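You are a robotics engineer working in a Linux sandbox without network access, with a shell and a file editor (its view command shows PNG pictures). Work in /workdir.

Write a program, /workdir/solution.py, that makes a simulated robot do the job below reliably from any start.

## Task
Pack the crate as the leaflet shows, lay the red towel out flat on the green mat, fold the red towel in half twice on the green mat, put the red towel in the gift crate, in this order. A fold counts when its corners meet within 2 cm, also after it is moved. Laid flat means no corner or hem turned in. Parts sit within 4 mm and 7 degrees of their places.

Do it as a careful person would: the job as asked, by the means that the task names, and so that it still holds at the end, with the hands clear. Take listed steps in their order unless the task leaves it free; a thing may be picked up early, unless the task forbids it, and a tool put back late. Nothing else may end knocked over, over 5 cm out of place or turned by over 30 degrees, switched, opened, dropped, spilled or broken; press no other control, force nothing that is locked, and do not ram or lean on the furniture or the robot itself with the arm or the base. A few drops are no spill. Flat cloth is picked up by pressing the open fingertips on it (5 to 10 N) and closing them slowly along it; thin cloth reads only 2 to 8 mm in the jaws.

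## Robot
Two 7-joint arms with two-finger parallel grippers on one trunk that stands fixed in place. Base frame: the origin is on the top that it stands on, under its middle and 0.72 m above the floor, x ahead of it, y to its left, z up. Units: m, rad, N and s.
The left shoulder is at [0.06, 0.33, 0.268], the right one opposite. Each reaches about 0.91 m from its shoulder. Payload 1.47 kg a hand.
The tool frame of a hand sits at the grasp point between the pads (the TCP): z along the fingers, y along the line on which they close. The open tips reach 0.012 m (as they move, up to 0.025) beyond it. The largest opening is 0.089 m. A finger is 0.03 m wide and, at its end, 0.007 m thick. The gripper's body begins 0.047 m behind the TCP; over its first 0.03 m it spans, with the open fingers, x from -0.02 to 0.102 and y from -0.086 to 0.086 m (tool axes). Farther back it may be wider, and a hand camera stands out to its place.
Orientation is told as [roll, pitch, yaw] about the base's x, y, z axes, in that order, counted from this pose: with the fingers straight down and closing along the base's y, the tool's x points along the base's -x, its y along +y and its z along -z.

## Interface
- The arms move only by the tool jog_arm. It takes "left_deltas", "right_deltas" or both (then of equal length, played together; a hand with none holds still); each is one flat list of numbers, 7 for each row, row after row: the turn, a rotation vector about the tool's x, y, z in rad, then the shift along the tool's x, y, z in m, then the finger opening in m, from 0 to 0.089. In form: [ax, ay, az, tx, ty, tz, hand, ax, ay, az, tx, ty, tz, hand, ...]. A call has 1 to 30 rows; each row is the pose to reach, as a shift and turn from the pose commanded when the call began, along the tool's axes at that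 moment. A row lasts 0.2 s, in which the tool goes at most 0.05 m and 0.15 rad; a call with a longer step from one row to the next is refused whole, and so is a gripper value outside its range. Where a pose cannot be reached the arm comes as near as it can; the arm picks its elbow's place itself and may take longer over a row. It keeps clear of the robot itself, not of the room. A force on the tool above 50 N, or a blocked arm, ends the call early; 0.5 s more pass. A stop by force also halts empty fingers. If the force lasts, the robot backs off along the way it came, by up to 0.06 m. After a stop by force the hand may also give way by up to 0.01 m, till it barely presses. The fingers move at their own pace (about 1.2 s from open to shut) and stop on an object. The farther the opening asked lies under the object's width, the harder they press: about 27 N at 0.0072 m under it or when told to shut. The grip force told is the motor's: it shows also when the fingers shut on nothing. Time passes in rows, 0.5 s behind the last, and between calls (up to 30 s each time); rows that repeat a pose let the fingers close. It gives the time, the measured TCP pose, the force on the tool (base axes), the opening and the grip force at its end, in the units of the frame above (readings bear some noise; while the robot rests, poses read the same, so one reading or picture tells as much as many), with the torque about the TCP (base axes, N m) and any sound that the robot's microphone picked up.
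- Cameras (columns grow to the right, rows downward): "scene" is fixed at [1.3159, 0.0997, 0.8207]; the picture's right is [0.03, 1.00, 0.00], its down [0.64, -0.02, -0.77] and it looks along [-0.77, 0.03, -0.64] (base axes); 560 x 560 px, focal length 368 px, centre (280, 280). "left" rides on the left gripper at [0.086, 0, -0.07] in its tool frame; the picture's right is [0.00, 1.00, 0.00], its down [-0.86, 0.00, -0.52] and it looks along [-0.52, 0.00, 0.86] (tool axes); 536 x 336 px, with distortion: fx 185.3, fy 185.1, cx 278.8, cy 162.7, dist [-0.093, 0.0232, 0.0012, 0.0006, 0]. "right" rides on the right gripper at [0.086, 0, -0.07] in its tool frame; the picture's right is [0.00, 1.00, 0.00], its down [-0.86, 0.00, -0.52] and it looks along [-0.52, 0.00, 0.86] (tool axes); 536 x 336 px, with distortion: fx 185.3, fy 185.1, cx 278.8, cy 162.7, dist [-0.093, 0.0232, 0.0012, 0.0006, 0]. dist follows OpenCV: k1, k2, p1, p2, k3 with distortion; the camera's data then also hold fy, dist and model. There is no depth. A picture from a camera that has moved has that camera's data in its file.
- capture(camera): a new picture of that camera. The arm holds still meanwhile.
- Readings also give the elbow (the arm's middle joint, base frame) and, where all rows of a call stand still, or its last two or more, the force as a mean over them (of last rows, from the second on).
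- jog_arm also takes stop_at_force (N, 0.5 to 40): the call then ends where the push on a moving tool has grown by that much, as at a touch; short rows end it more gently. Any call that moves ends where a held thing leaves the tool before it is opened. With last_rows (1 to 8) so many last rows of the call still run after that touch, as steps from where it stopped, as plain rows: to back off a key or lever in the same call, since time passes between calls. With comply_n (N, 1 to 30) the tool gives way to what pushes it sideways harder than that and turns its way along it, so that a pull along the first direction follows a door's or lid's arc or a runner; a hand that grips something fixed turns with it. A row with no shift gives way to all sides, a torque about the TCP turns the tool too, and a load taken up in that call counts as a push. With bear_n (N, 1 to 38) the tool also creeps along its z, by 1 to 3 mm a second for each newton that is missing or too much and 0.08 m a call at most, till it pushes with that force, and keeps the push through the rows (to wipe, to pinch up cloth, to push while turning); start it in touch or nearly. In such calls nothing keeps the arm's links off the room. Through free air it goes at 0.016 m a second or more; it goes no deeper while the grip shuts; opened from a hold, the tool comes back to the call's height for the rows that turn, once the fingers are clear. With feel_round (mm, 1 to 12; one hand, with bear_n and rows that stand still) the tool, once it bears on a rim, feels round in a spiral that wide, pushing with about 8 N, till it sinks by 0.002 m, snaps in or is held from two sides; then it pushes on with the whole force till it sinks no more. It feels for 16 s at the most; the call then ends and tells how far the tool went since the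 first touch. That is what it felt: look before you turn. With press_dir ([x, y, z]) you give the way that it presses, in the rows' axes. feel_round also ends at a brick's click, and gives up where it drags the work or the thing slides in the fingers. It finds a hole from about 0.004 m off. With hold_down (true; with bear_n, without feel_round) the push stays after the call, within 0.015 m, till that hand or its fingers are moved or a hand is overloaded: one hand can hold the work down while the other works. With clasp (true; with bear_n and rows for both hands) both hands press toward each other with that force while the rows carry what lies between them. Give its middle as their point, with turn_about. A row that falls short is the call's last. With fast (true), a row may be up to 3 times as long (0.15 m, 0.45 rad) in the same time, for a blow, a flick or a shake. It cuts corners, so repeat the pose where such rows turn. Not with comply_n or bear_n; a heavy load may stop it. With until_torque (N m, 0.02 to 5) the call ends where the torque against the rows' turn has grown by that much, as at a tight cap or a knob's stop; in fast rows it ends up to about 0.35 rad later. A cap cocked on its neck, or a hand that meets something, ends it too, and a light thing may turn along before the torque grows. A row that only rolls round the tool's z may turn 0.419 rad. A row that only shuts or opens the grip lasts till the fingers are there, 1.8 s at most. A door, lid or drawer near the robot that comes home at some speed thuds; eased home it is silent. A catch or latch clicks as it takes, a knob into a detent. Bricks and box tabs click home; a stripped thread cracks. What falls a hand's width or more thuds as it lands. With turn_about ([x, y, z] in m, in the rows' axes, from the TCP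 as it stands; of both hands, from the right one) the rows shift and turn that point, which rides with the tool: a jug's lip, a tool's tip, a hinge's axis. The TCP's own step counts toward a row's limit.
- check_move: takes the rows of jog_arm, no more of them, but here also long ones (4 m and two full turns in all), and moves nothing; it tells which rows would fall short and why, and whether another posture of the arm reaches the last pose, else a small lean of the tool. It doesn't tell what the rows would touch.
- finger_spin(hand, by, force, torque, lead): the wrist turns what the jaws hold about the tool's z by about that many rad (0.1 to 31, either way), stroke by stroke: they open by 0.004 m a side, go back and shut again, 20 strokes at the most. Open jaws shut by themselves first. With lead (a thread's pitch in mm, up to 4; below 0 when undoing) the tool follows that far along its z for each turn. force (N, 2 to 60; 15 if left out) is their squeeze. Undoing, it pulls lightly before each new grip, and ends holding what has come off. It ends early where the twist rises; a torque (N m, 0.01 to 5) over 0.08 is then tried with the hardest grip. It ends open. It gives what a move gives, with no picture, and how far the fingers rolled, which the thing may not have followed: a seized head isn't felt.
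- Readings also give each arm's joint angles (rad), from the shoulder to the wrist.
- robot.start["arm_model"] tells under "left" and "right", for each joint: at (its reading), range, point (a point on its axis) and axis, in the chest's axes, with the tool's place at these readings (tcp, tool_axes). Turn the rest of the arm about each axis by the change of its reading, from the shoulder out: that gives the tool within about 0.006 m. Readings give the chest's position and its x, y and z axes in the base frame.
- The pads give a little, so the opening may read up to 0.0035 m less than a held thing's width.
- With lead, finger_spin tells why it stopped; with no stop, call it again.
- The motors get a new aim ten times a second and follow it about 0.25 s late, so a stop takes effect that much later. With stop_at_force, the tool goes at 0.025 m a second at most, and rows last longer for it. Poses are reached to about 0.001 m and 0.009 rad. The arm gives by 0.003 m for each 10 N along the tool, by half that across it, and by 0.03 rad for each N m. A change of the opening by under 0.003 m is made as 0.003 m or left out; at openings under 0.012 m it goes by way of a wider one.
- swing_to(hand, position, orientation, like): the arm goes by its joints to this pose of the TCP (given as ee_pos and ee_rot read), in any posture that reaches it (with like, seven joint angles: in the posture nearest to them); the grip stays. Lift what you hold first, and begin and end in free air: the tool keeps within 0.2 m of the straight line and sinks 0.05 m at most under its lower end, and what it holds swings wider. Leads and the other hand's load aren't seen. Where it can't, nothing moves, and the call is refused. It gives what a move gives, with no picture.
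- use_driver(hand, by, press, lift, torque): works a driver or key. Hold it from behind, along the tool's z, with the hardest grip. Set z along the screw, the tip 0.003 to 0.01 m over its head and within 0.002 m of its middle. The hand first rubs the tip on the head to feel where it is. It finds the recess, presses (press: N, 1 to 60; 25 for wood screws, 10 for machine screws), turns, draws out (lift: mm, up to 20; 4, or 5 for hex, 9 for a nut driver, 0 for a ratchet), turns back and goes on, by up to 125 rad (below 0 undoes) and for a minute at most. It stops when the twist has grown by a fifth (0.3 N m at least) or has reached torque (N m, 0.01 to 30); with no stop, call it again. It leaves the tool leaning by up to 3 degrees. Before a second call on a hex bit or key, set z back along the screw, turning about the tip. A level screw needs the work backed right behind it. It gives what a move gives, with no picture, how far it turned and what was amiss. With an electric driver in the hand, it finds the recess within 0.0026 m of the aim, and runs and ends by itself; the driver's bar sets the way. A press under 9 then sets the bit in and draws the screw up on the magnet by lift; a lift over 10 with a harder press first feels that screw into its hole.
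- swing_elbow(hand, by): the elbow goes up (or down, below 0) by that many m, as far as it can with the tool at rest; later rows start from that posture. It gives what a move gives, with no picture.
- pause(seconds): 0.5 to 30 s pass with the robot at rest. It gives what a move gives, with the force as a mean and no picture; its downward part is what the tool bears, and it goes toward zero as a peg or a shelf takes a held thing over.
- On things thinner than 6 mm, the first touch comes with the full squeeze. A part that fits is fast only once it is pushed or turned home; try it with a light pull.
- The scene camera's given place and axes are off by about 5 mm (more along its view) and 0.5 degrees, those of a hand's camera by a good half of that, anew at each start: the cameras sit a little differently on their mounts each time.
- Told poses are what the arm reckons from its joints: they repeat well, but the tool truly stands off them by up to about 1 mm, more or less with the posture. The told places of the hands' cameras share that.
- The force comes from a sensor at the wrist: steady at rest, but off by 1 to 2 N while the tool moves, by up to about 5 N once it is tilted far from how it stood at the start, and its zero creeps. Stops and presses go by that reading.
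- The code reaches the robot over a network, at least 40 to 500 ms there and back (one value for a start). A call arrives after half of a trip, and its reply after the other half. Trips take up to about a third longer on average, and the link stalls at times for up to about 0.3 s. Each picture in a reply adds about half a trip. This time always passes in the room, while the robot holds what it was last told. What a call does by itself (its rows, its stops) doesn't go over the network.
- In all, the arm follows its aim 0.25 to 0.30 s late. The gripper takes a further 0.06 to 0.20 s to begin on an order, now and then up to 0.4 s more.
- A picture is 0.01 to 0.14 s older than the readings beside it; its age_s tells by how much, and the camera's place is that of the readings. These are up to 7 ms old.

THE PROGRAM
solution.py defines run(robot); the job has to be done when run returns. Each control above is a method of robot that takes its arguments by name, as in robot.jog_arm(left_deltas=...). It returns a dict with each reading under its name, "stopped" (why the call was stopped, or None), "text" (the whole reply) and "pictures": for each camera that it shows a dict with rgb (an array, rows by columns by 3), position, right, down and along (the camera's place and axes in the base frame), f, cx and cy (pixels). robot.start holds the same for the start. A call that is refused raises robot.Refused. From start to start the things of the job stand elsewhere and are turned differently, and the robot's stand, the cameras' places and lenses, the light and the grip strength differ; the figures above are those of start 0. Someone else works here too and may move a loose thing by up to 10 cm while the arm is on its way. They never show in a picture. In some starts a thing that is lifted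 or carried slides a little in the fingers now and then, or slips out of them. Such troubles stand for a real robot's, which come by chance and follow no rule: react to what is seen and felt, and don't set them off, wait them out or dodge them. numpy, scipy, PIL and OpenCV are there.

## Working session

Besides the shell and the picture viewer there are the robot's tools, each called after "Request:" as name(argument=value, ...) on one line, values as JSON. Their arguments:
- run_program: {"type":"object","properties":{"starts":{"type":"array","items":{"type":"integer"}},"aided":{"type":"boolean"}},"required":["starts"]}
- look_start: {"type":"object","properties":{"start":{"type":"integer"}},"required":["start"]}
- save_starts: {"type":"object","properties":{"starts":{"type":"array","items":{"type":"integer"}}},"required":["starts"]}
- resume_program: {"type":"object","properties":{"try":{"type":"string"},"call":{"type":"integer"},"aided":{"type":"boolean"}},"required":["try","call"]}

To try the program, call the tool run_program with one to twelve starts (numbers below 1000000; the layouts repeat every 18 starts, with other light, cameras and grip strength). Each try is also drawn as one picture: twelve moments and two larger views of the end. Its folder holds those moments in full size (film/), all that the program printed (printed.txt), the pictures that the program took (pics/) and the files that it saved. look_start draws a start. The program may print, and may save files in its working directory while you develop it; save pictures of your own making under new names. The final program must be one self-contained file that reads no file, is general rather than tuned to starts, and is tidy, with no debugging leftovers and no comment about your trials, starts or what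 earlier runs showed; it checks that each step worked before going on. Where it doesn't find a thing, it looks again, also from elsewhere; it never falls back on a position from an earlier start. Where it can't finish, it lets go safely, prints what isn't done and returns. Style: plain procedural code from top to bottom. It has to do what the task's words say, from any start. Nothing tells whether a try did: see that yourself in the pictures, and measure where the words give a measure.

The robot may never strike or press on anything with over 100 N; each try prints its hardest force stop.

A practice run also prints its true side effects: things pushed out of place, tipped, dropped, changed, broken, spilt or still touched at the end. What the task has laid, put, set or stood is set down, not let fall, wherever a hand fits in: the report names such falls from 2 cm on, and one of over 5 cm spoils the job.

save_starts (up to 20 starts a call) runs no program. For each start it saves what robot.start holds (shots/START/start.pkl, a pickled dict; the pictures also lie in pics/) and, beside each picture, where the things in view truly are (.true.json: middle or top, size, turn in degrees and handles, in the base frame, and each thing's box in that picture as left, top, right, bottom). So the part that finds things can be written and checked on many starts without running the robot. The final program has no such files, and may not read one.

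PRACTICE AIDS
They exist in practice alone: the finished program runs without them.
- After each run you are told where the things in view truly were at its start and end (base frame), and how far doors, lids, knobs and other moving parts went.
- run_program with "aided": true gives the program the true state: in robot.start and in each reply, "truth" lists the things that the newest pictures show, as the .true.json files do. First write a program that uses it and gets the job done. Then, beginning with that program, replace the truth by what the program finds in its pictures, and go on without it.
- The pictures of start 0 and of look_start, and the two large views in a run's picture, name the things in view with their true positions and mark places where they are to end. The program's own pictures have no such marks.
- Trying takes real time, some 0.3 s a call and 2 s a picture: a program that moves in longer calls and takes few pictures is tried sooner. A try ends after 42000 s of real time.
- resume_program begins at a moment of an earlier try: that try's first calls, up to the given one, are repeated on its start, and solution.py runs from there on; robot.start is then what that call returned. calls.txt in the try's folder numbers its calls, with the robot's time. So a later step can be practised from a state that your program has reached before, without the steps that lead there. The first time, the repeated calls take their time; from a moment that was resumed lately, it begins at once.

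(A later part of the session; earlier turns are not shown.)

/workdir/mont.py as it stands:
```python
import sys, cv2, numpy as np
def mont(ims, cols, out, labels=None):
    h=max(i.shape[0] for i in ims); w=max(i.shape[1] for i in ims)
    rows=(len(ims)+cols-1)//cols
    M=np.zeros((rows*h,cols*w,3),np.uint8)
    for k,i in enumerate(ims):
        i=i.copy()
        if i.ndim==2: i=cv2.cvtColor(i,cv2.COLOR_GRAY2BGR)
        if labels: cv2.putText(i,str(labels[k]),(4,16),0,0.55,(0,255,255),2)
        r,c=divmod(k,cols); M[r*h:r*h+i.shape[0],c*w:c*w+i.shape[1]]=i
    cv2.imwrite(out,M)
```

```bash
cd /workdir && python3 -c "
import cv2
a=cv2.imread('shots/4/pics/000_scene.png')[180:430,0:250]
b=cv2.imread('shots/10/pics/000_scene.png')[160:410,0:250]
c=cv2.imread('shots/9/pics/000_scene.png')[170:420,0:250]
d=cv2.imread('shots/2/pics/000_scene.png')[190:440,0:250]
from mont import mont
mont([cv2.resize(x,None,fx=3.5,fy=3.5,interpolation=cv2.INTER_CUBIC) for x in (a,b,c,d)],2,'viz/a.png')
"
```

```text
(no output)
```

View /workdir/viz/a.png

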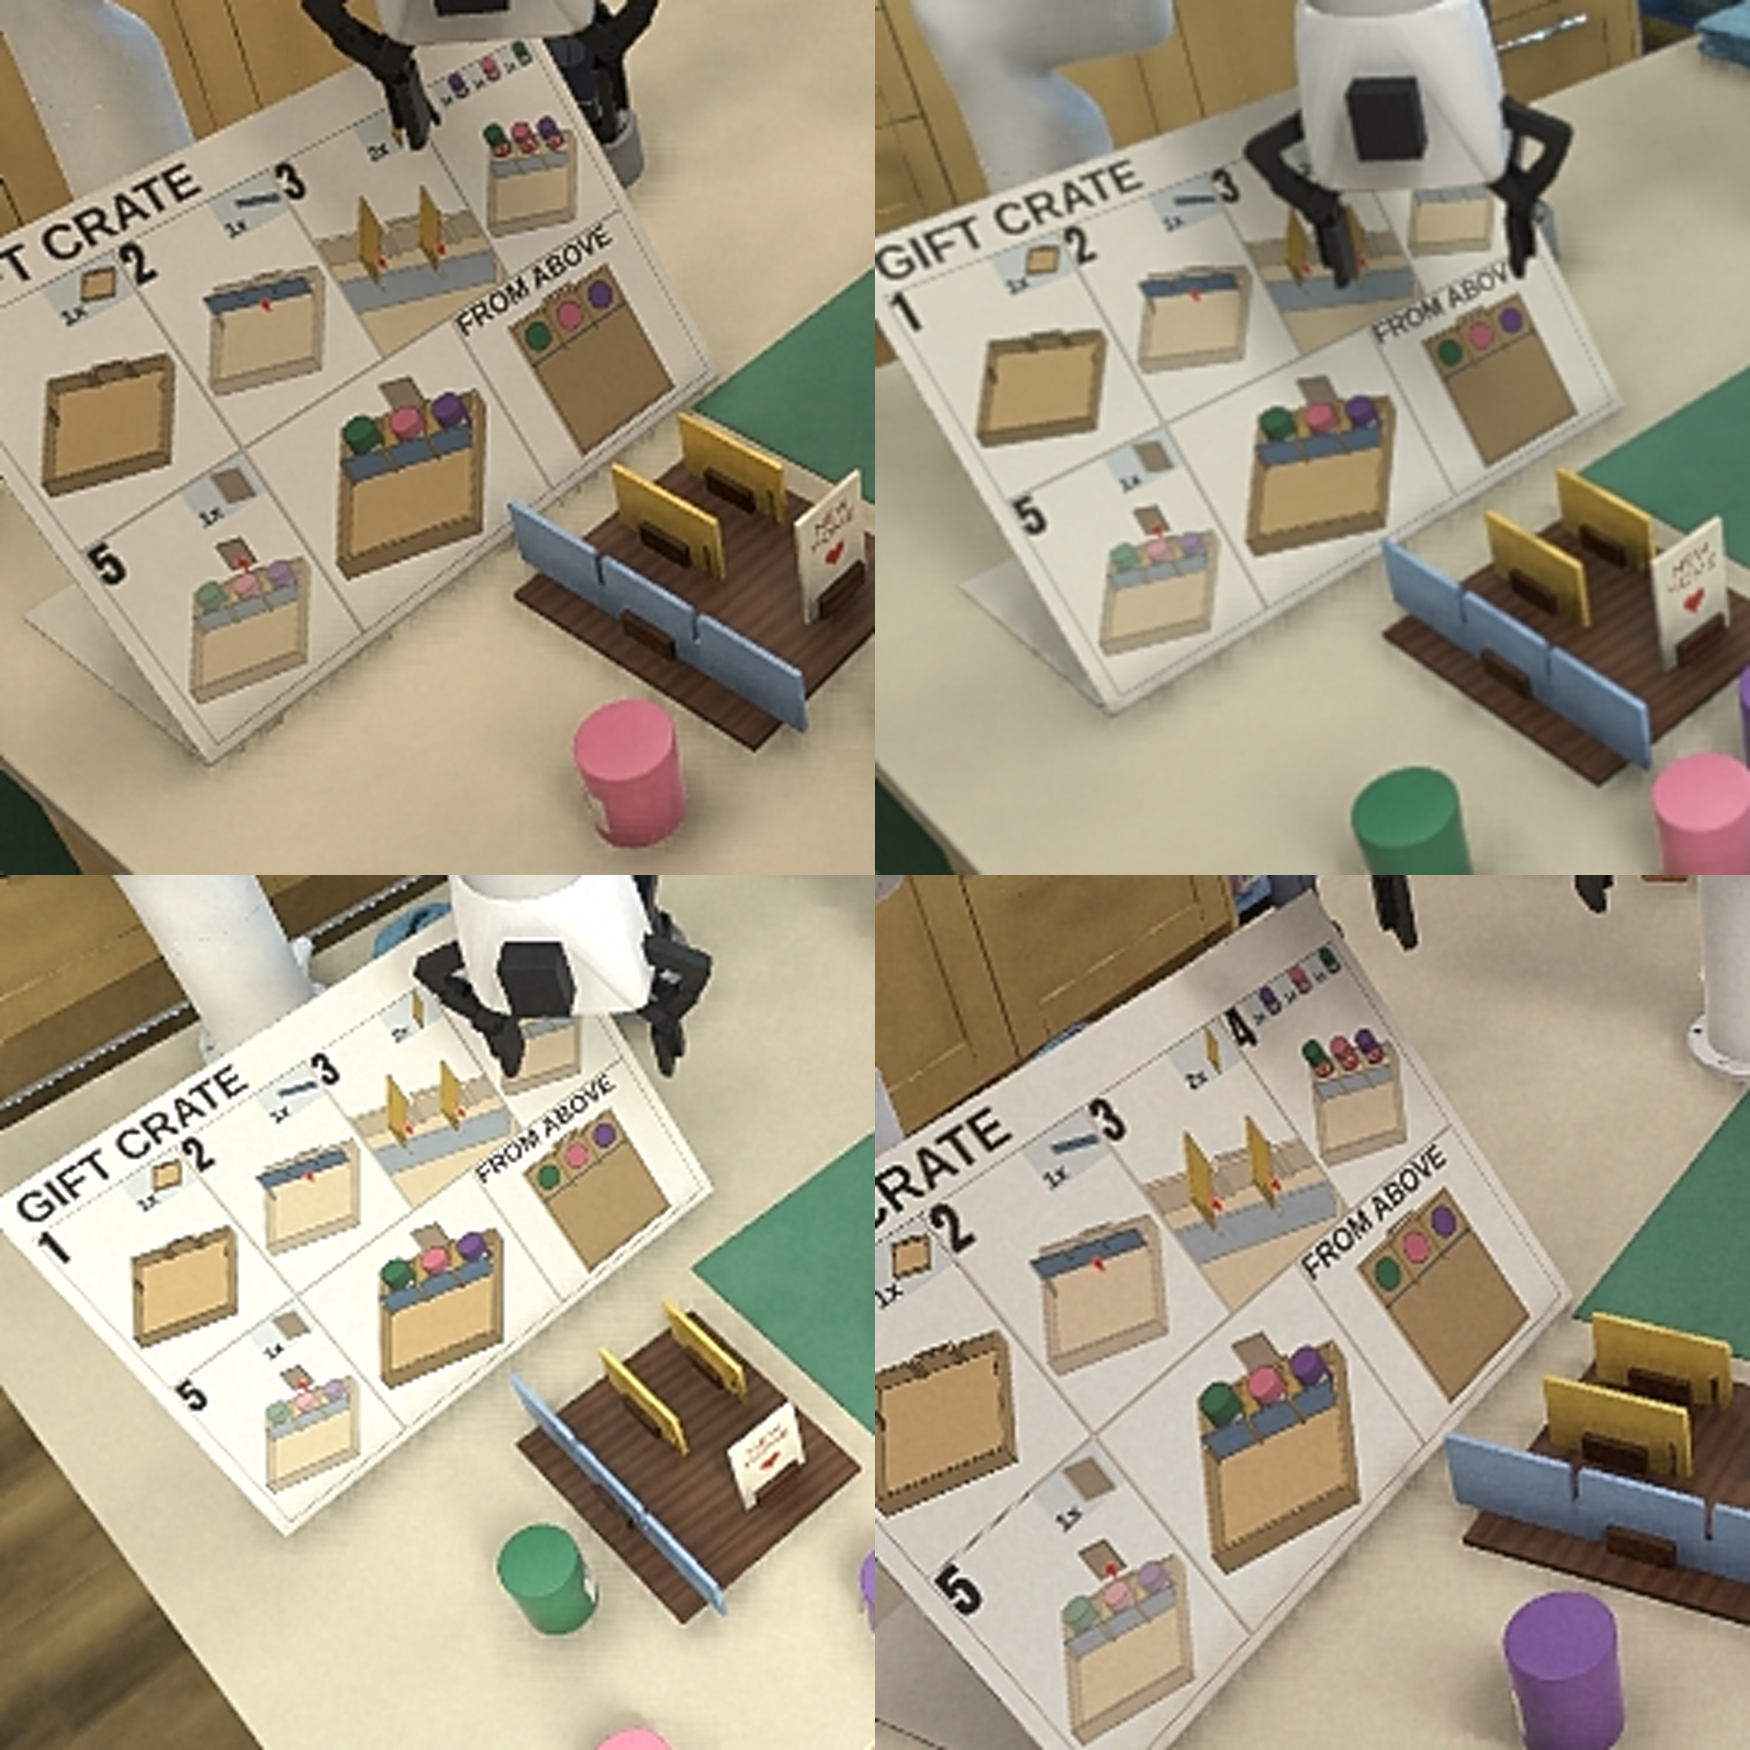

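Request:
look_start(start=7)

```text
time_s: 0.0
left_ee_pos: [0.4079, 0.22, 0.2601]
left_ee_rot: [0.002, 0.0, 0.0]
left_force: [0.0, 0.0, 0.0]
left_ft_torque: [0.0, 0.0, 0.0]
left_gripper_width: 0.0888
left_grip_force: 0.1
left_joint angles: [1.246, -0.559, -0.78, 2.302, -0.401, 1.283, -2.471]
left_elbow: [0.056, 0.459, 0.5359]
right_ee_pos: [0.3514, -0.6047, 0.3308]
right_ee_rot: [0.0, 0.0, 0.0]
right_force: [0.0, 0.0, 0.0]
right_ft_torque: [0.0, 0.0, 0.0]
right_gripper_width: 0.0888
right_grip_force: 0.1
right_joint angles: [-0.661, -0.267, -0.082, 2.023, -0.023, 1.386, 2.405]
right_elbow: [0.036, -0.3171, 0.5641]
chest position: [0.0001, -0.0001, 0.268]
chest axes: [[1.0, 0.0, 0.0], [0.0, 1.0, 0.0], [0.0, 0.0, 1.0]]
pictures: runs/002_start7/pics/000_scene.png, runs/002_start7/pics/000_right.png, runs/002_start7/pics/000_left.png
```

View /workdir/runs/002_start7/pics/000_scene.png

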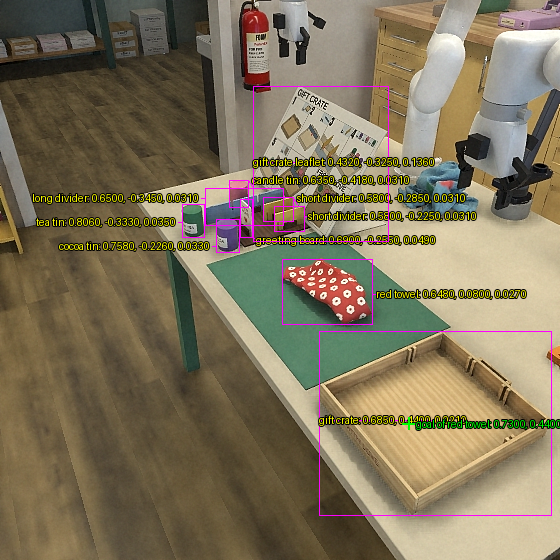

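```bash
cd /workdir && python3 -c "
import cv2
a=cv2.imread('shots/7/pics/000_scene.png')[300:530,300:560]
b=cv2.imread('shots/8/pics/000_scene.png')[280:510,300:560]
c=cv2.imread('shots/7/pics/000_scene.png')[70:300,160:420]
d=cv2.imread('shots/8/pics/000_scene.png')[70:300,100:360]
from mont import mont
mont([cv2.resize(x,None,fx=3.5,fy=3.5,interpolation=cv2.INTER_CUBIC) for x in (a,b,c,d)],2,'viz/a.png')
"; ls -R runs; cat runs/002_start7/pics/*true* | head -50
```

```text
runs:
002_start7

runs/002_start7:
pics

runs/002_start7/pics:
000_left.json
000_left.png
000_right.json
000_right.png
000_scene.json
000_scene.pngcat: 'runs/002_start7/pics/*true*': No such file or directory
```

View /workdir/viz/a.png

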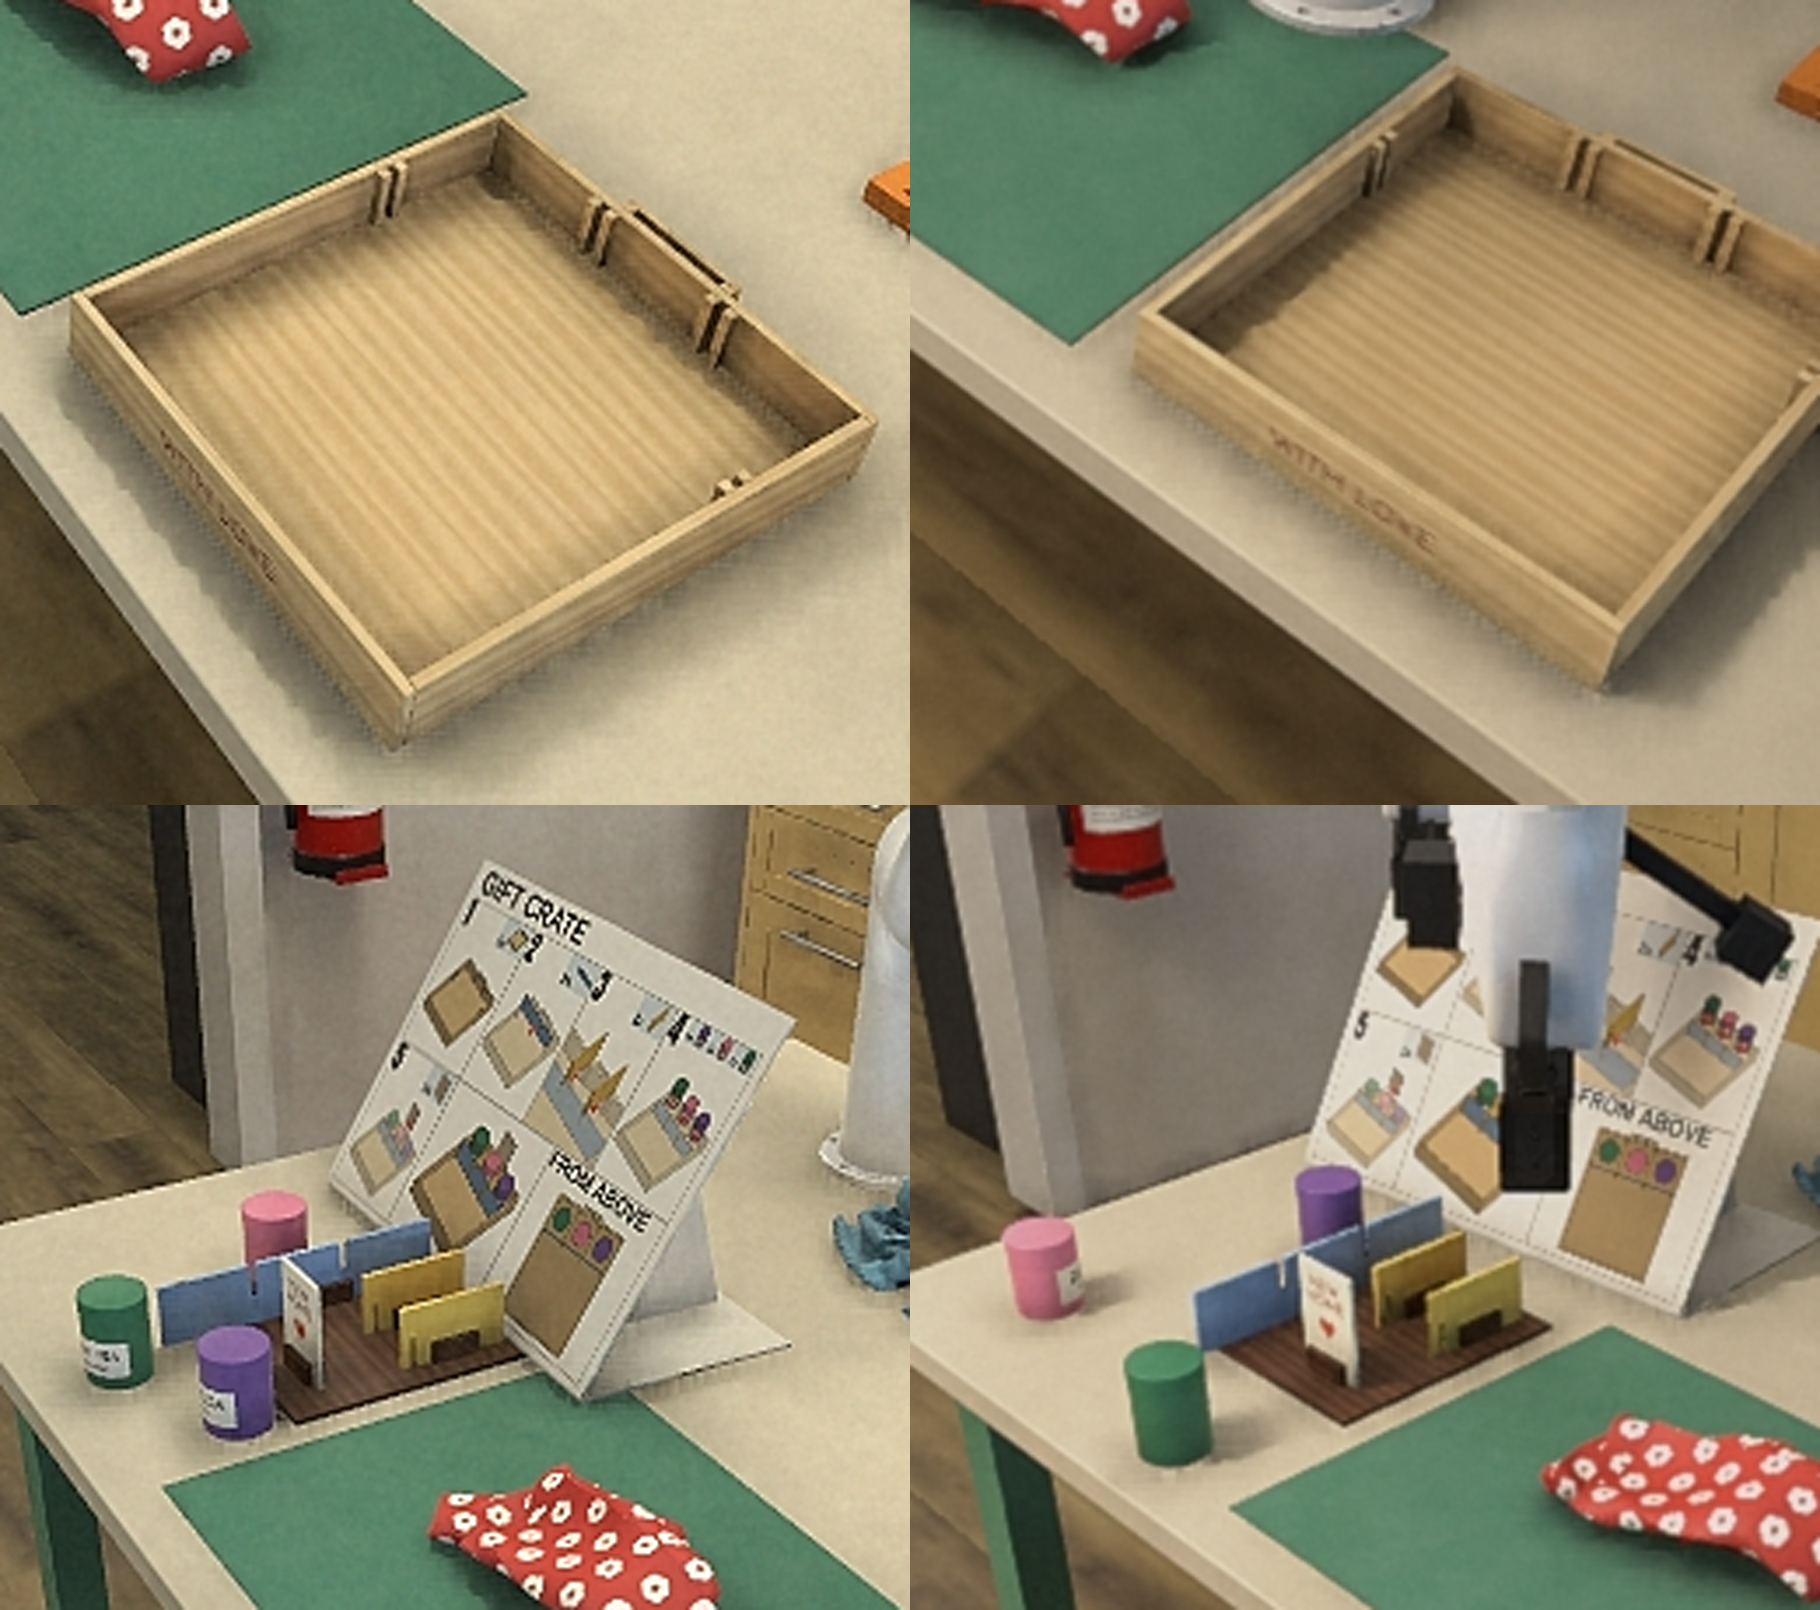

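```bash
mkdir -p /workdir/dev && cd /workdir && cat > solution.py <<'E'
import numpy as np, time, os, sys, pickle
from scipy.spatial.transform import Rotation as Rot
R0=np.diag([-1.,1,-1])
def rot(rpy): return Rot.from_euler('xyz',rpy).as_matrix()@R0
def run(robot):
    print(os.getcwd(), os.listdir('.'), sys.version, os.cpu_count())
    print([a for a in dir(robot) if not a.startswith('_')])
    print(robot.start.get('truth'))
    st={'r':robot.start}
    cmd={h:(np.array(robot.start[h+'_ee_pos']),rot(robot.start[h+'_ee_rot'])) for h in('left','right')}
    def move(h,p,R,w=0.089):
        p0,Rc=cmd[h]
        d=Rc.T@(np.array(p)-p0); a=Rot.from_matrix(Rc.T@R).as_rotvec()
        n=int(max(np.linalg.norm(d)/0.04,np.linalg.norm(a)/0.13))+1
        rows=[]
        for k in range(1,n+1): rows+=list(a*k/n)+list(d*k/n)+[w]
        t=time.time()
        c=robot.check_move(**{h+'_deltas':[float(x) for x in rows]})
        print('CHECK',{k:v for k,v in c.items() if k!='pictures'},time.time()-t)
        t=time.time()
        r=robot.jog_arm(**{h+'_deltas':[float(x) for x in rows]})
        print('MOVE',h,p,n,'real',time.time()-t,list(r['pictures']),r['text'])
        cmd[h]=(np.array(p),R)
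        return r
    def cap(h):
        t=time.time()
        r=robot.capture(camera=h)
        print('CAP',time.time()-t,r['text'],[k for k in r], r.get('truth'))
    y=np.radians(45)
    move('left',[0.30,0.60,0.25],rot([0,0,y]))
    move('left',[0.05,0.66,0.15],rot([0,0,y]))
    cap('left')
    move('left',[0.0,0.62,0.09],rot([0,0,y]))
    cap('left')
    move('left',[0.0,0.62,0.12],rot([0,np.radians(31),y]))
    cap('left')
    move('left',[0.30,0.60,0.25],rot([0,0,y]))
    move('left',[0.45,0.2,0.2],rot([0,0,-y]))
    cap('left')
    move('left',[0.48,0.12,0.14],rot([0,0,-y]))
    cap('left')
    move('left',[0.52,0.12,0.16],rot([0,np.radians(-20),-3*y]))
    cap('left')
    cap('scene')
E
```

```text
(no output)
```

Request:
run_program(starts=[0], aided=true)

```text
start 0: the program ran to its end; ended at 31 s after 23 calls; force stops 0; side effects: none; picture: runs/003_start0/film.png
truly, at the start (base frame, m): long divider middle [0.544, 0.057, 0.031], turned -135.0 degrees; short divider middle [0.47, 0.067, 0.031], turned -135.0 degrees; short divider middle [0.428, 0.11, 0.031], turned -135.0 degrees; greeting board middle [0.527, 0.166, 0.049], turned 135.0 degrees; tea tin middle [0.68, 0.007, 0.035], turned -120.0 degrees; candle tin middle [0.754, 0.131, 0.031], turned 161.0 degrees; cocoa tin middle [0.668, 0.228, 0.033], turned 122.0 degrees; red towel middle [0.336, 0.376, 0.029], its own corners [[0.353, 0.35, 0.004], [0.265, 0.429, 0.004], [0.355, 0.317, 0.061], [0.426, 0.28, 0.004]], 21% lying open; green mat top [0.29, 0.368, 0.003], turned 135.0 degrees; gift crate top [0.064, 0.686, 0.005], turned 135.0 degrees; gift crate leaflet middle [0.383, -0.143, 0.133], turned 133.0 degrees
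truly, at the end (base frame, m): long divider middle [0.544, 0.057, 0.031], turned -135.0 degrees; short divider middle [0.47, 0.067, 0.031], turned -135.0 degrees; short divider middle [0.428, 0.11, 0.031], turned -135.0 degrees; greeting board middle [0.527, 0.166, 0.049], turned 135.0 degrees; tea tin middle [0.68, 0.007, 0.035], turned -120.0 degrees; candle tin middle [0.754, 0.131, 0.031], turned 161.0 degrees; cocoa tin middle [0.668, 0.228, 0.033], turned 122.0 degrees; red towel middle [0.336, 0.376, 0.029], its own corners [[0.353, 0.35, 0.004], [0.265, 0.429, 0.004], [0.355, 0.317, 0.061], [0.426, 0.28, 0.004]], 21% lying open; gift crate top [0.064, 0.686, 0.005], turned 135.0 degrees; gift crate leaflet middle [0.383, -0.143, 0.133], turned 133.0 degrees
'yaw': -120.0, 'tilt': 0, 'foot_top_z': [0.0, 0.07]}, {'name': 'candle tin', 'centre': [0.754, 0.131, 0.031], 'size': [0.053, 0.053, 0.062], 'yaw': 161.0, 'tilt': 0, 'foot_top_z': [0.0, 0.062]}, {'name': 'cocoa tin', 'centre': [0.668, 0.228, 0.033], 'size': [0.053, 0.053, 0.066], 'yaw': 122.0, 'tilt': 0, 'foot_top_z': [0.0, 0.066]}, {'name': 'red towel', 'centre': [0.336, 0.376, 0.029], 'corners': [[0.262, 0.455, 0.024], [0.393, 0.276, 0.004], [0.435, 0.316, 0.017], [0.306, 0.47, 0.028]], 'top_z': 0.073, 'own_corners': [[0.353, 0.35, 0.004], [0.265, 0.429, 0.004], [0.355, 0.317, 0.061], [0.426, 0.28, 0.004]], 'lies_open': 0.21}, {'name': 'gift crate', 'top': [0.064, 0.686, 0.005], 'size': [0.232, 0.185], 'yaw': 135.0}, {'name': 'gift crate leaflet', 'centre': [0.383, -0.143, 0.133], 'size': [0.42, 0.193, 0.265], 'yaw': 133.0, 'tilt': 0, 'foot_top_z': [0.0, 0.265]}]
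CAP 0.8143429756164551 taken ['stopped', 'text', 'taken', 'truth', 'pictures'] [{'name': 'long divider', 'centre': [0.544, 0.057, 0.031], 'size': [0.234, 0.004, 0.05], 'yaw': -135.0, 'tilt': 0, 'foot_top_z': [0.006, 0.056]}, {'name': 'short divider', 'centre': [0.47, 0.067, 0.031], 'size': [0.088, 0.004, 0.05], 'yaw': -135.0, 'tilt': 0, 'foot_top_z': [0.006, 0.056]}, {'name': 'short divider', 'centre': [0.428, 0.11, 0.031], 'size': [0.088, 0.004, 0.05], 'yaw': -135.0, 'tilt': 0, 'foot_top_z': [0.006, 0.056]}, {'name': 'greeting board', 'centre': [0.527, 0.166, 0.049], 'size': [0.056, 0.004, 0.085], 'yaw': 135.0, 'tilt': 0, 'foot_top_z': [0.006, 0.091]}, {'name': 'tea tin', 'centre': [0.68, 0.007, 0.035], 'size': [0.053, 0.053, 0.07], 'yaw': -120.0, 'tilt': 0, 'foot_top_z': [0.0, 0.07]}, {'name': 'candle tin', 'centre': [0.754, 0.131, 0.031], 'size': [0.053, 0.053, 0.062], 'yaw': 161.0, 'tilt': 0, 'foot_top_z': [0.0, 0.062]}, {'name': 'cocoa tin', 'centre': [0.668, 0.228, 0.033], 'size': [0.053, 0.053, 0.066], 'yaw': 122.0, 'tilt': 0, 'foot_top_z': [0.0, 0.066]}, {'name': 'red towel', 'centre': [0.336, 0.376, 0.029], 'corners': [[0.262, 0.455, 0.024], [0.393, 0.276, 0.004], [0.435, 0.316, 0.017], [0.306, 0.47, 0.028]], 'top_z': 0.073, 'own_corners': [[0.353, 0.35, 0.004], [0.265, 0.429, 0.004], [0.355, 0.317, 0.061], [0.426, 0.28, 0.004]], 'lies_open': 0.21}, {'name': 'gift crate', 'top': [0.064, 0.686, 0.005], 'size': [0.232, 0.185], 'yaw': 135.0}, {'name': 'gift crate leaflet', 'centre': [0.383, -0.143, 0.133], 'size': [0.42, 0.193, 0.265], 'yaw': 133.0, 'tilt': 0, 'foot_top_z': [0.0, 0.265]}]
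```

```bash
cd /workdir; ls -R runs/003_start0; cut -c1-900 runs/003_start0/printed.txt | head -80; cat runs/003_start0/calls.txt | cut -c1-200
```

```text
runs/003_start0:
calls.txt
film
film.png
pics
printed.txt
solution.py

runs/003_start0/film:
00_0s.png
01_6s.png
02_6s.png
03_12s.png
04_17s.png
05_17s.png
06_24s.png
07_24s.png
08_29s.png
09_30s.png
10_30s.png
11_31s.png

runs/003_start0/pics:
000_left.json
000_left.png
000_right.json
000_right.png
000_scene.json
000_scene.png
006_left.json
006_left.png
009_left.json
009_left.png
013_left.json
013_left.png
019_left.json
019_left.png
023_left.json
023_left.png
027_left.json
027_left.png
028_scene.json
028_scene.png
/workdir/runs/003_start0 ['.link', 'solution.py', 'printed.txt', 'pics'] 3.13.15 (main, Aug  5 2026, 12:25:43) [GCC 15.3.0] 2
['Refused', 'start']
[{'name': 'long divider', 'centre': [0.544, 0.057, 0.031], 'size': [0.234, 0.004, 0.05], 'yaw': -135.0, 'tilt': 0, 'foot_top_z': [0.006, 0.056]}, {'name': 'short divider', 'centre': [0.47, 0.067, 0.031], 'size': [0.088, 0.004, 0.05], 'yaw': -135.0, 'tilt': 0, 'foot_top_z': [0.006, 0.056]}, {'name': 'short divider', 'centre': [0.428, 0.11, 0.031], 'size': [0.088, 0.004, 0.05], 'yaw': -135.0, 'tilt': 0, 'foot_top_z': [0.006, 0.056]}, {'name': 'greeting board', 'centre': [0.527, 0.166, 0.049], 'size': [0.056, 0.004, 0.085], 'yaw': 135.0, 'tilt': 0, 'foot_top_z': [0.006, 0.091]}, {'name': 'tea tin', 'centre': [0.68, 0.007, 0.035], 'size': [0.053, 0.053, 0.07], 'yaw': -120.0, 'tilt': 0, 'foot_top_z': [0.0, 0.07]}, {'name': 'candle tin', 'centre': [0.754, 0.131, 0.031], 'size': [0.053, 0.053, 0.062], 'yaw': 161.0, 'tilt': 0, 'foot_top_z': [0.0, 0.062]}, {'name': 'cocoa tin', 'centre': [0.668, 
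CHECK {'stopped': None, 'text': 'every row is in reach', 'every row is in reach': '', 'truth': [{'name': 'long divider', 'centre': [0.544, 0.057, 0.031], 'size': [0.234, 0.004, 0.05], 'yaw': -135.0, 'tilt': 0, 'foot_top_z': [0.006, 0.056]}, {'name': 'short divider', 'centre': [0.47, 0.067, 0.031], 'size': [0.088, 0.004, 0.05], 'yaw': -135.0, 'tilt': 0, 'foot_top_z': [0.006, 0.056]}, {'name': 'short divider', 'centre': [0.428, 0.11, 0.031], 'size': [0.088, 0.004, 0.05], 'yaw': -135.0, 'tilt': 0, 'foot_top_z': [0.006, 0.056]}, {'name': 'greeting board', 'centre': [0.527, 0.166, 0.049], 'size': [0.056, 0.004, 0.085], 'yaw': 135.0, 'tilt': 0, 'foot_top_z': [0.006, 0.091]}, {'name': 'tea tin', 'centre': [0.68, 0.007, 0.035], 'size': [0.053, 0.053, 0.07], 'yaw': -120.0, 'tilt': 0, 'foot_top_z': [0.0, 0.07]}, {'name': 'candle tin', 'centre': [0.754, 0.131, 0.031], 'size': [0.053, 0.053, 0.062],
MOVE left [0.3, 0.6, 0.25] 7 real 1.4019684791564941 [] time_s: 2.6
left_ee_pos: [0.2991, 0.5999, 0.2504]
left_ee_rot: [-0.002, 0.0, 0.784]
left_force: [0.0, 0.2, 0.0]
left_ft_torque: [-0.02, 0.01, 0.0]
left_gripper_width: 0.0888
left_grip_force: 0.1
left_joint angles: [-1.286, -0.417, 0.384, 2.353, 0.168, 1.185, 2.93]
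left_elbow: [0.0579, 0.253, 0.556]
right_ee_pos: [0.4485, -0.4284, 0.3002]
right_ee_rot: [0.0, 0.0, 0.004]
right_force: [0.0, 0.3, -0.1]
right_ft_torque: [-0.04, 0.0, 0.0]
right_gripper_width: 0.0888
right_grip_force: 0.0
right_joint angles: [-0.871, -0.316, 0.541, 2.105, 0.166, 1.311, 2.744]
right_elbow: [0.05, -0.2759, 0.5607]
left joints allow a turn about the tool's z of: [6.283, -1.047]
chest position: [0.0, -0.0, 0.2678]
chest axes: [[1.0, 0.0, 0.0], [0.0, 1.0, 0.0], [0.0, 0.0, 1.0]]
CHECK {'stopped': None, 'text': 'every row is in reach', 'every row is in reach': '', 'truth': [{'name': 'long divider', 'centre': [0.544, 0.057, 0.031], 'size': [0.234, 0.004, 0.05], 'yaw': -135.0, 'tilt': 0, 'foot_top_z': [0.006, 0.056]}, {'name': 'short divider', 'centre': [0.47, 0.067, 0.031], 'size': [0.088, 0.004, 0.05], 'yaw': -135.0, 'tilt': 0, 'foot_top_z': [0.006, 0.056]}, {'name': 'short divider', 'centre': [0.428, 0.11, 0.031], 'size': [0.088, 0.004, 0.05], 'yaw': -135.0, 'tilt': 0, 'foot_top_z': [0.006, 0.056]}, {'name': 'greeting board', 'centre': [0.527, 0.166, 0.049], 'size': [0.056, 0.004, 0.085], 'yaw': 135.0, 'tilt': 0, 'foot_top_z': [0.006, 0.091]}, {'name': 'tea tin', 'centre': [0.68, 0.007, 0.035], 'size': [0.053, 0.053, 0.07], 'yaw': -120.0, 'tilt': 0, 'foot_top_z': [0.0, 0.07]}, {'name': 'candle tin', 'centre': [0.754, 0.131, 0.031], 'size': [0.053, 0.053, 0.062],
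MOVE left [0.05, 0.66, 0.15] 7 real 1.7953710556030273 [] time_s: 6.1
left_ee_pos: [0.0506, 0.6606, 0.1505]
left_ee_rot: [-0.002, 0.0, 0.78]
left_force: [0.2, 0.2, 0.1]
left_ft_torque: [-0.02, 0.03, 0.0]
left_gripper_width: 0.0888
left_grip_force: 0.1
left_joint angles: [-1.527, -0.368, -0.072, 2.644, -0.033, 0.867, 2.349]
left_elbow: [0.054, 0.2728, 0.5599]
right_ee_pos: [0.4485, -0.4284, 0.3002]
right_ee_rot: [0.0, 0.0, 0.004]
right_force: [0.1, 0.0, 0.0]
right_ft_torque: [0.0, 0.02, 0.0]
right_gripper_width: 0.0888
right_grip_force: 0.0
right_joint angles: [-0.871, -0.314, 0.541, 2.105, 0.166, 1.311, 2.744]
right_elbow: [0.05, -0.2759, 0.5607]
left joints allow a turn about the tool's z of: [6.283, -1.571]
chest position: [0.0, -0.0, 0.2678]
chest axes: [[1.0, 0.0, 0.0], [0.0, 1.0, 0.0], [0.0, 0.0, 1.0]]
CAP 1.0406010150909424 taken ['stopped', 'text', 'taken', 'truth', 'pictures'] [{'name': 'long divider', 'centre': [0.544, 0.057, 0.031], 'size': [0.234, 0.004, 0.05], 'yaw': -135.0, 'tilt': 0, 'foot_top_z': [0.006, 0.056]}, {'name': 'short divider', 'centre': [0.47, 0.067, 0.031], 'size': [0.088, 0.004, 0.05], 'yaw': -135.0, 'tilt': 0, 'foot_top_z': [0.006, 0.056]}, {'name': 'short divider', 'centre': [0.428, 0.11, 0.031], 'size': [0.088, 0.004, 0.05], 'yaw': -135.0, 'tilt': 0, 'foot_top_z': [0.006, 0.056]}, {'name': 'greeting board', 'centre': [0.527, 0.166, 0.049], 'size': [0.056, 0.004, 0.085], 'yaw': 135.0, 'tilt': 0, 'foot_top_z': [0.006, 0.091]}, {'name': 'tea tin', 'centre': [0.68, 0.007, 0.035], 'size': [0.053, 0.053, 0.07], 'yaw': -120.0, 'tilt': 0, 'foot_top_z': [0.0, 0.07]}, {'name': 'candle tin', 'centre': [0.754, 0.131, 0.031], 'size': [0.053, 0.053, 0.062], 'yaw': 161.0, '
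CHECK {'stopped': None, 'text': 'every row is in reach', 'every row is in reach': '', 'truth': [{'name': 'long divider', 'centre': [0.544, 0.057, 0.031], 'size': [0.234, 0.004, 0.05], 'yaw': -135.0, 'tilt': 0, 'foot_top_z': [0.006, 0.056]}, {'name': 'short divider', 'centre': [0.47, 0.067, 0.031], 'size': [0.088, 0.004, 0.05], 'yaw': -135.0, 'tilt': 0, 'foot_top_z': [0.006, 0.056]}, {'name': 'short divider', 'centre': [0.428, 0.11, 0.031], 'size': [0.088, 0.004, 0.05], 'yaw': -135.0, 'tilt': 0, 'foot_top_z': [0.006, 0.056]}, {'name': 'greeting board', 'centre': [0.527, 0.166, 0.049], 'size': [0.056, 0.004, 0.085], 'yaw': 135.0, 'tilt': 0, 'foot_top_z': [0.006, 0.091]}, {'name': 'tea tin', 'centre': [0.68, 0.007, 0.035], 'size': [0.053, 0.053, 0.07], 'yaw': -120.0, 'tilt': 0, 'foot_top_z': [0.0, 0.07]}, {'name': 'candle tin', 'centre': [0.754, 0.131, 0.031], 'size': [0.053, 0.053, 0.062],
MOVE left [0.0, 0.62, 0.09] 3 real 1.024519920349121 [] time_s: 8.6
left_ee_pos: [0.0006, 0.6197, 0.0905]
left_ee_rot: [-0.002, -0.002, 0.782]
left_force: [0.2, -0.4, 0.0]
left_ft_torque: [0.04, 0.03, 0.0]
left_gripper_width: 0.0888
left_grip_force: 0.0
left_joint angles: [-1.609, -0.353, -0.182, 2.833, -0.098, 0.66, 2.22]
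left_elbow: [0.053, 0.277, 0.5609]
right_ee_pos: [0.4485, -0.4284, 0.3001]
right_ee_rot: [0.0, 0.0, 0.004]
right_force: [0.2, 0.3, -0.2]
right_ft_torque: [-0.05, 0.03, 0.0]
right_gripper_width: 0.0888
right_grip_force: 0.1
right_joint angles: [-0.871, -0.314, 0.541, 2.105, 0.166, 1.311, 2.744]
right_elbow: [0.05, -0.2759, 0.5607]
left joints allow a turn about the tool's z of: [5.934, -1.745]
chest position: [0.0, -0.0, 0.2678]
chest axes: [[1.0, 0.0, 0.0], [0.0, 1.0, 0.0], [0.0, 0.0, 1.0]]
CAP 0.5886111259460449 taken ['stopped', 'text', 'taken', 'truth', 'pictures'] [{'name': 'long divider', 'centre': [0.544, 0.057, 0.031], 'size': [0.234, 0.004, 0.05], 'yaw': -135.0, 'tilt': 0, 'foot_top_z': [0.006, 0.056]}, {'name': 'short divider', 'centre': [0.47, 0.067, 0.031], 'size': [0.088, 0.004, 0.05], 'yaw': -135.0, 'tilt': 0, 'foot_top_z': [0.006, 0.056]}, {'name': 'short divider', 'centre': [0.428, 0.11, 0.031], 'size': [0.088, 0.004, 0.05], 'yaw': -135.0, 'tilt': 0, 'foot_top_z': [0.006, 0.056]}, {'name': 'greeting board', 'centre': [0.527, 0.166, 0.049], 'size': [0.056, 0.004, 0.085], 'yaw': 135.0, 'tilt': 0, 'foot_top_z': [0.006, 0.091]}, {'name': 'tea tin', 'centre': [0.68, 0.007, 0.035], 'size': [0.053, 0.053, 0.07], 'yaw': -120.0, 'tilt': 0, 'foot_top_z': [0.0, 0.07]}, {'name': 'candle tin', 'centre': [0.754, 0.131, 0.031], 'size': [0.053, 0.053, 0.062], 'yaw': 161.0, '
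CHECK {'stopped': None, 'text': 'every row is in reach', 'every row is in reach': '', 'truth': [{'name': 'long divider', 'centre': [0.544, 0.057, 0.031], 'size': [0.234, 0.004, 0.05], 'yaw': -135.0, 'tilt': 0, 'foot_top_z': [0.006, 0.056]}, {'name': 'short divider', 'centre': [0.47, 0.067, 0.031], 'size': [0.088, 0.004, 0.05], 'yaw': -135.0, 'tilt': 0, 'foot_top_z': [0.006, 0.056]}, {'name': 'short divider', 'centre': [0.428, 0.11, 0.031], 'size': [0.088, 0.004, 0.05], 'yaw': -135.0, 'tilt': 0, 'foot_top_z': [0.006, 0.056]}, {'name': 'greeting board', 'centre': [0.527, 0.166, 0.049], 'size': [0.056, 0.004, 0.085], 'yaw': 135.0, 'tilt': 0, 'foot_top_z': [0.006, 0.091]}, {'name': 'tea tin', 'centre': [0.68, 0.007, 0.035], 'size': [0.053, 0.053, 0.07], 'yaw': -120.0, 'tilt': 0, 'foot_top_z': [0.0, 0.07]}, {'name': 'candle tin', 'centre': [0.754, 0.131, 0.031], 'size': [0.053, 0.053, 0.062],
MOVE left [0.0, 0.62, 0.12] 5 real 1.6204299926757812 [] time_s: 12.3
left_ee_pos: [-0.0001, 0.6194, 0.1203]
left_ee_rot: [0.005, 0.543, 0.787]
left_force: [0.1, 0.1, 0.2]
left_ft_torque: [0.02, 0.01, 0.0]
left_gripper_width: 0.0888
left_grip_force: 0.0
left_joint angles: [-1.588, -0.099, 0.072, 2.494, -0.379, 1.189, 2.63]
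left_elbow: [0.0633, 0.3529, 0.5652]
right_ee_pos: [0.4485, -0.4284, 0.3002]
right_ee_rot: [0.0, 0.0, 0.004]
1 0.2 s check_move
2 2.6 s jog_arm
3 3.0 s check_move
4 6.1 s jog_arm
5 6.5 s capture
6 7.1 s check_move
7 8.6 s jog_arm
8 8.9 s capture
9 9.6 s check_move
10 12.3 s jog_arm
11 12.8 s capture
12 13.3 s check_move
13 17.0 s jog_arm
14 17.4 s check_move
15 21.1 s jog_arm
16 21.6 s capture
17 22.1 s check_move
18 24.0 s jog_arm
19 24.4 s capture
20 25.0 s check_move
21 29.3 s jog_arm
22 29.8 s capture
23 30.4 s capture
```

View /workdir/runs/003_start0/film.png

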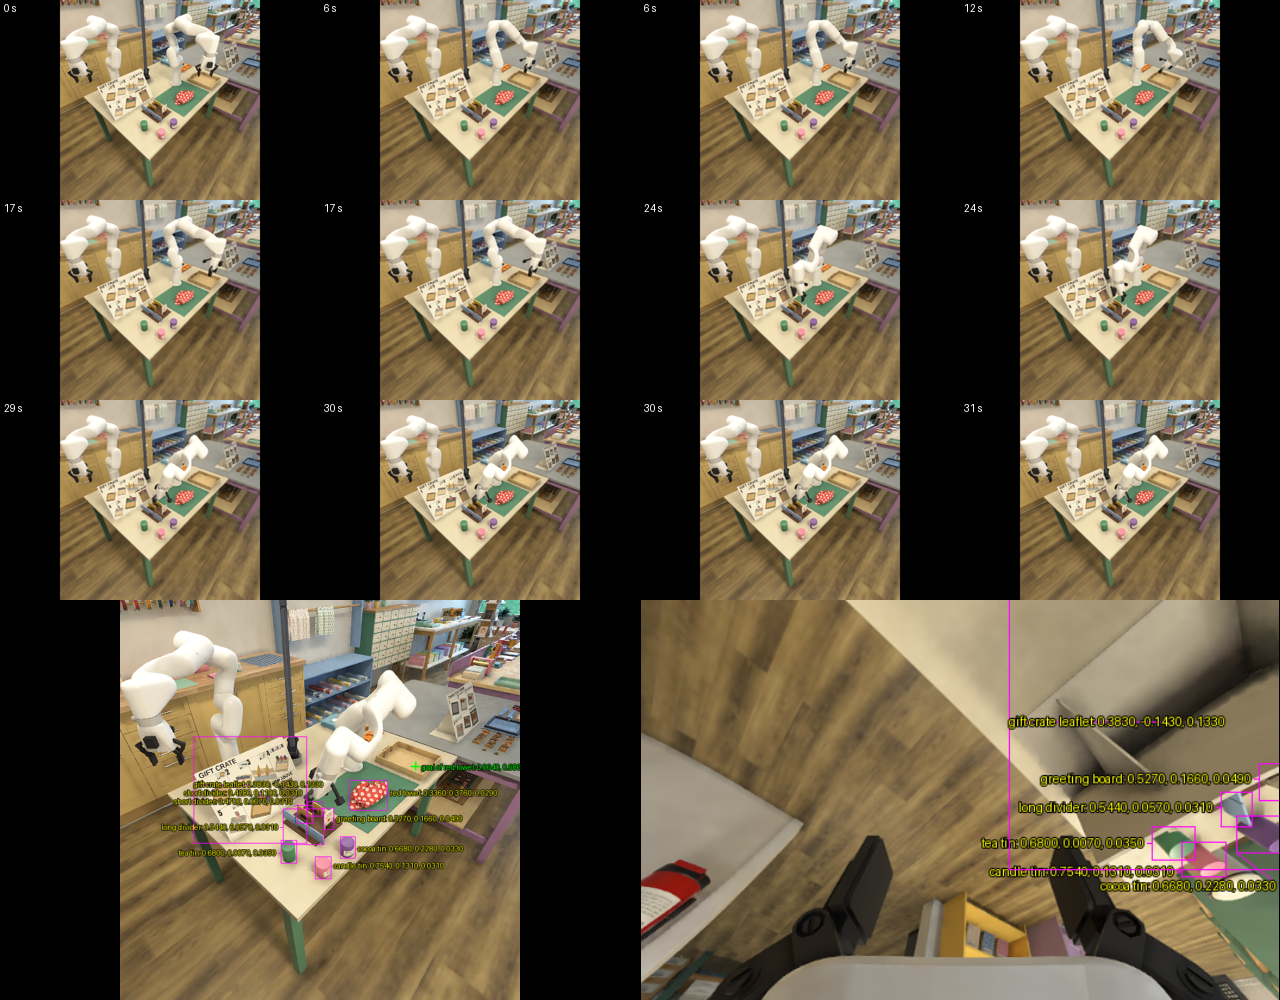

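```bash
cd /workdir && python3 -c "
import cv2,glob
from mont import mont
f=sorted(glob.glob('runs/003_start0/pics/*_left.png'))[1:]
mont([cv2.resize(cv2.imread(x),None,fx=1.8,fy=1.8,interpolation=cv2.INTER_CUBIC) for x in f],2,'viz/a.png',[x[-12:] for x in f])
"; grep -E "allow|left_joint|left_ee" runs/003_start0/printed.txt | cut -c1-200
```

```text
left_ee_pos: [0.2991, 0.5999, 0.2504]
left_ee_rot: [-0.002, 0.0, 0.784]
left_joint angles: [-1.286, -0.417, 0.384, 2.353, 0.168, 1.185, 2.93]
left joints allow a turn about the tool's z of: [6.283, -1.047]
left_ee_pos: [0.0506, 0.6606, 0.1505]
left_ee_rot: [-0.002, 0.0, 0.78]
left_joint angles: [-1.527, -0.368, -0.072, 2.644, -0.033, 0.867, 2.349]
left joints allow a turn about the tool's z of: [6.283, -1.571]
left_ee_pos: [0.0006, 0.6197, 0.0905]
left_ee_rot: [-0.002, -0.002, 0.782]
left_joint angles: [-1.609, -0.353, -0.182, 2.833, -0.098, 0.66, 2.22]
left joints allow a turn about the tool's z of: [5.934, -1.745]
left_ee_pos: [-0.0001, 0.6194, 0.1203]
left_ee_rot: [0.005, 0.543, 0.787]
left_joint angles: [-1.588, -0.099, 0.072, 2.494, -0.379, 1.189, 2.63]
left joints allow a turn about the tool's z of: [5.585, -0.349]
left_ee_pos: [0.2997, 0.6003, 0.2501]
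left_ee_rot: [0.002, -0.002, 0.784]
left_joint angles: [-1.279, -0.415, 0.382, 2.351, 0.162, 1.182, 2.936]
left joints allow a turn about the tool's z of: [6.283, -0.175]
left_ee_pos: [0.4488, 0.1997, 0.1999]
left_ee_rot: [0.004, -0.002, -0.787]
left_joint angles: [-0.686, -0.295, 0.951, 2.299, 0.278, 1.033, 2.454]
left joints allow a turn about the tool's z of: [5.585, -1.222]
left_ee_pos: [0.4793, 0.1201, 0.1399]
left_ee_rot: [-0.004, 0.005, -0.785]
left_joint angles: [-0.621, 0.251, 1.126, 2.166, -0.29, 0.892, 3.033]
left joints allow a turn about the tool's z of: [6.283, 0.0]
left_ee_pos: [0.5191, 0.1193, 0.1607]
left_ee_rot: [-0.002, -0.345, -2.354]
left_joint angles: [-0.737, 0.726, 1.278, 1.845, -0.387, 1.194, 1.449]
left joints allow a turn about the tool's z of: [4.887, -1.92]
```

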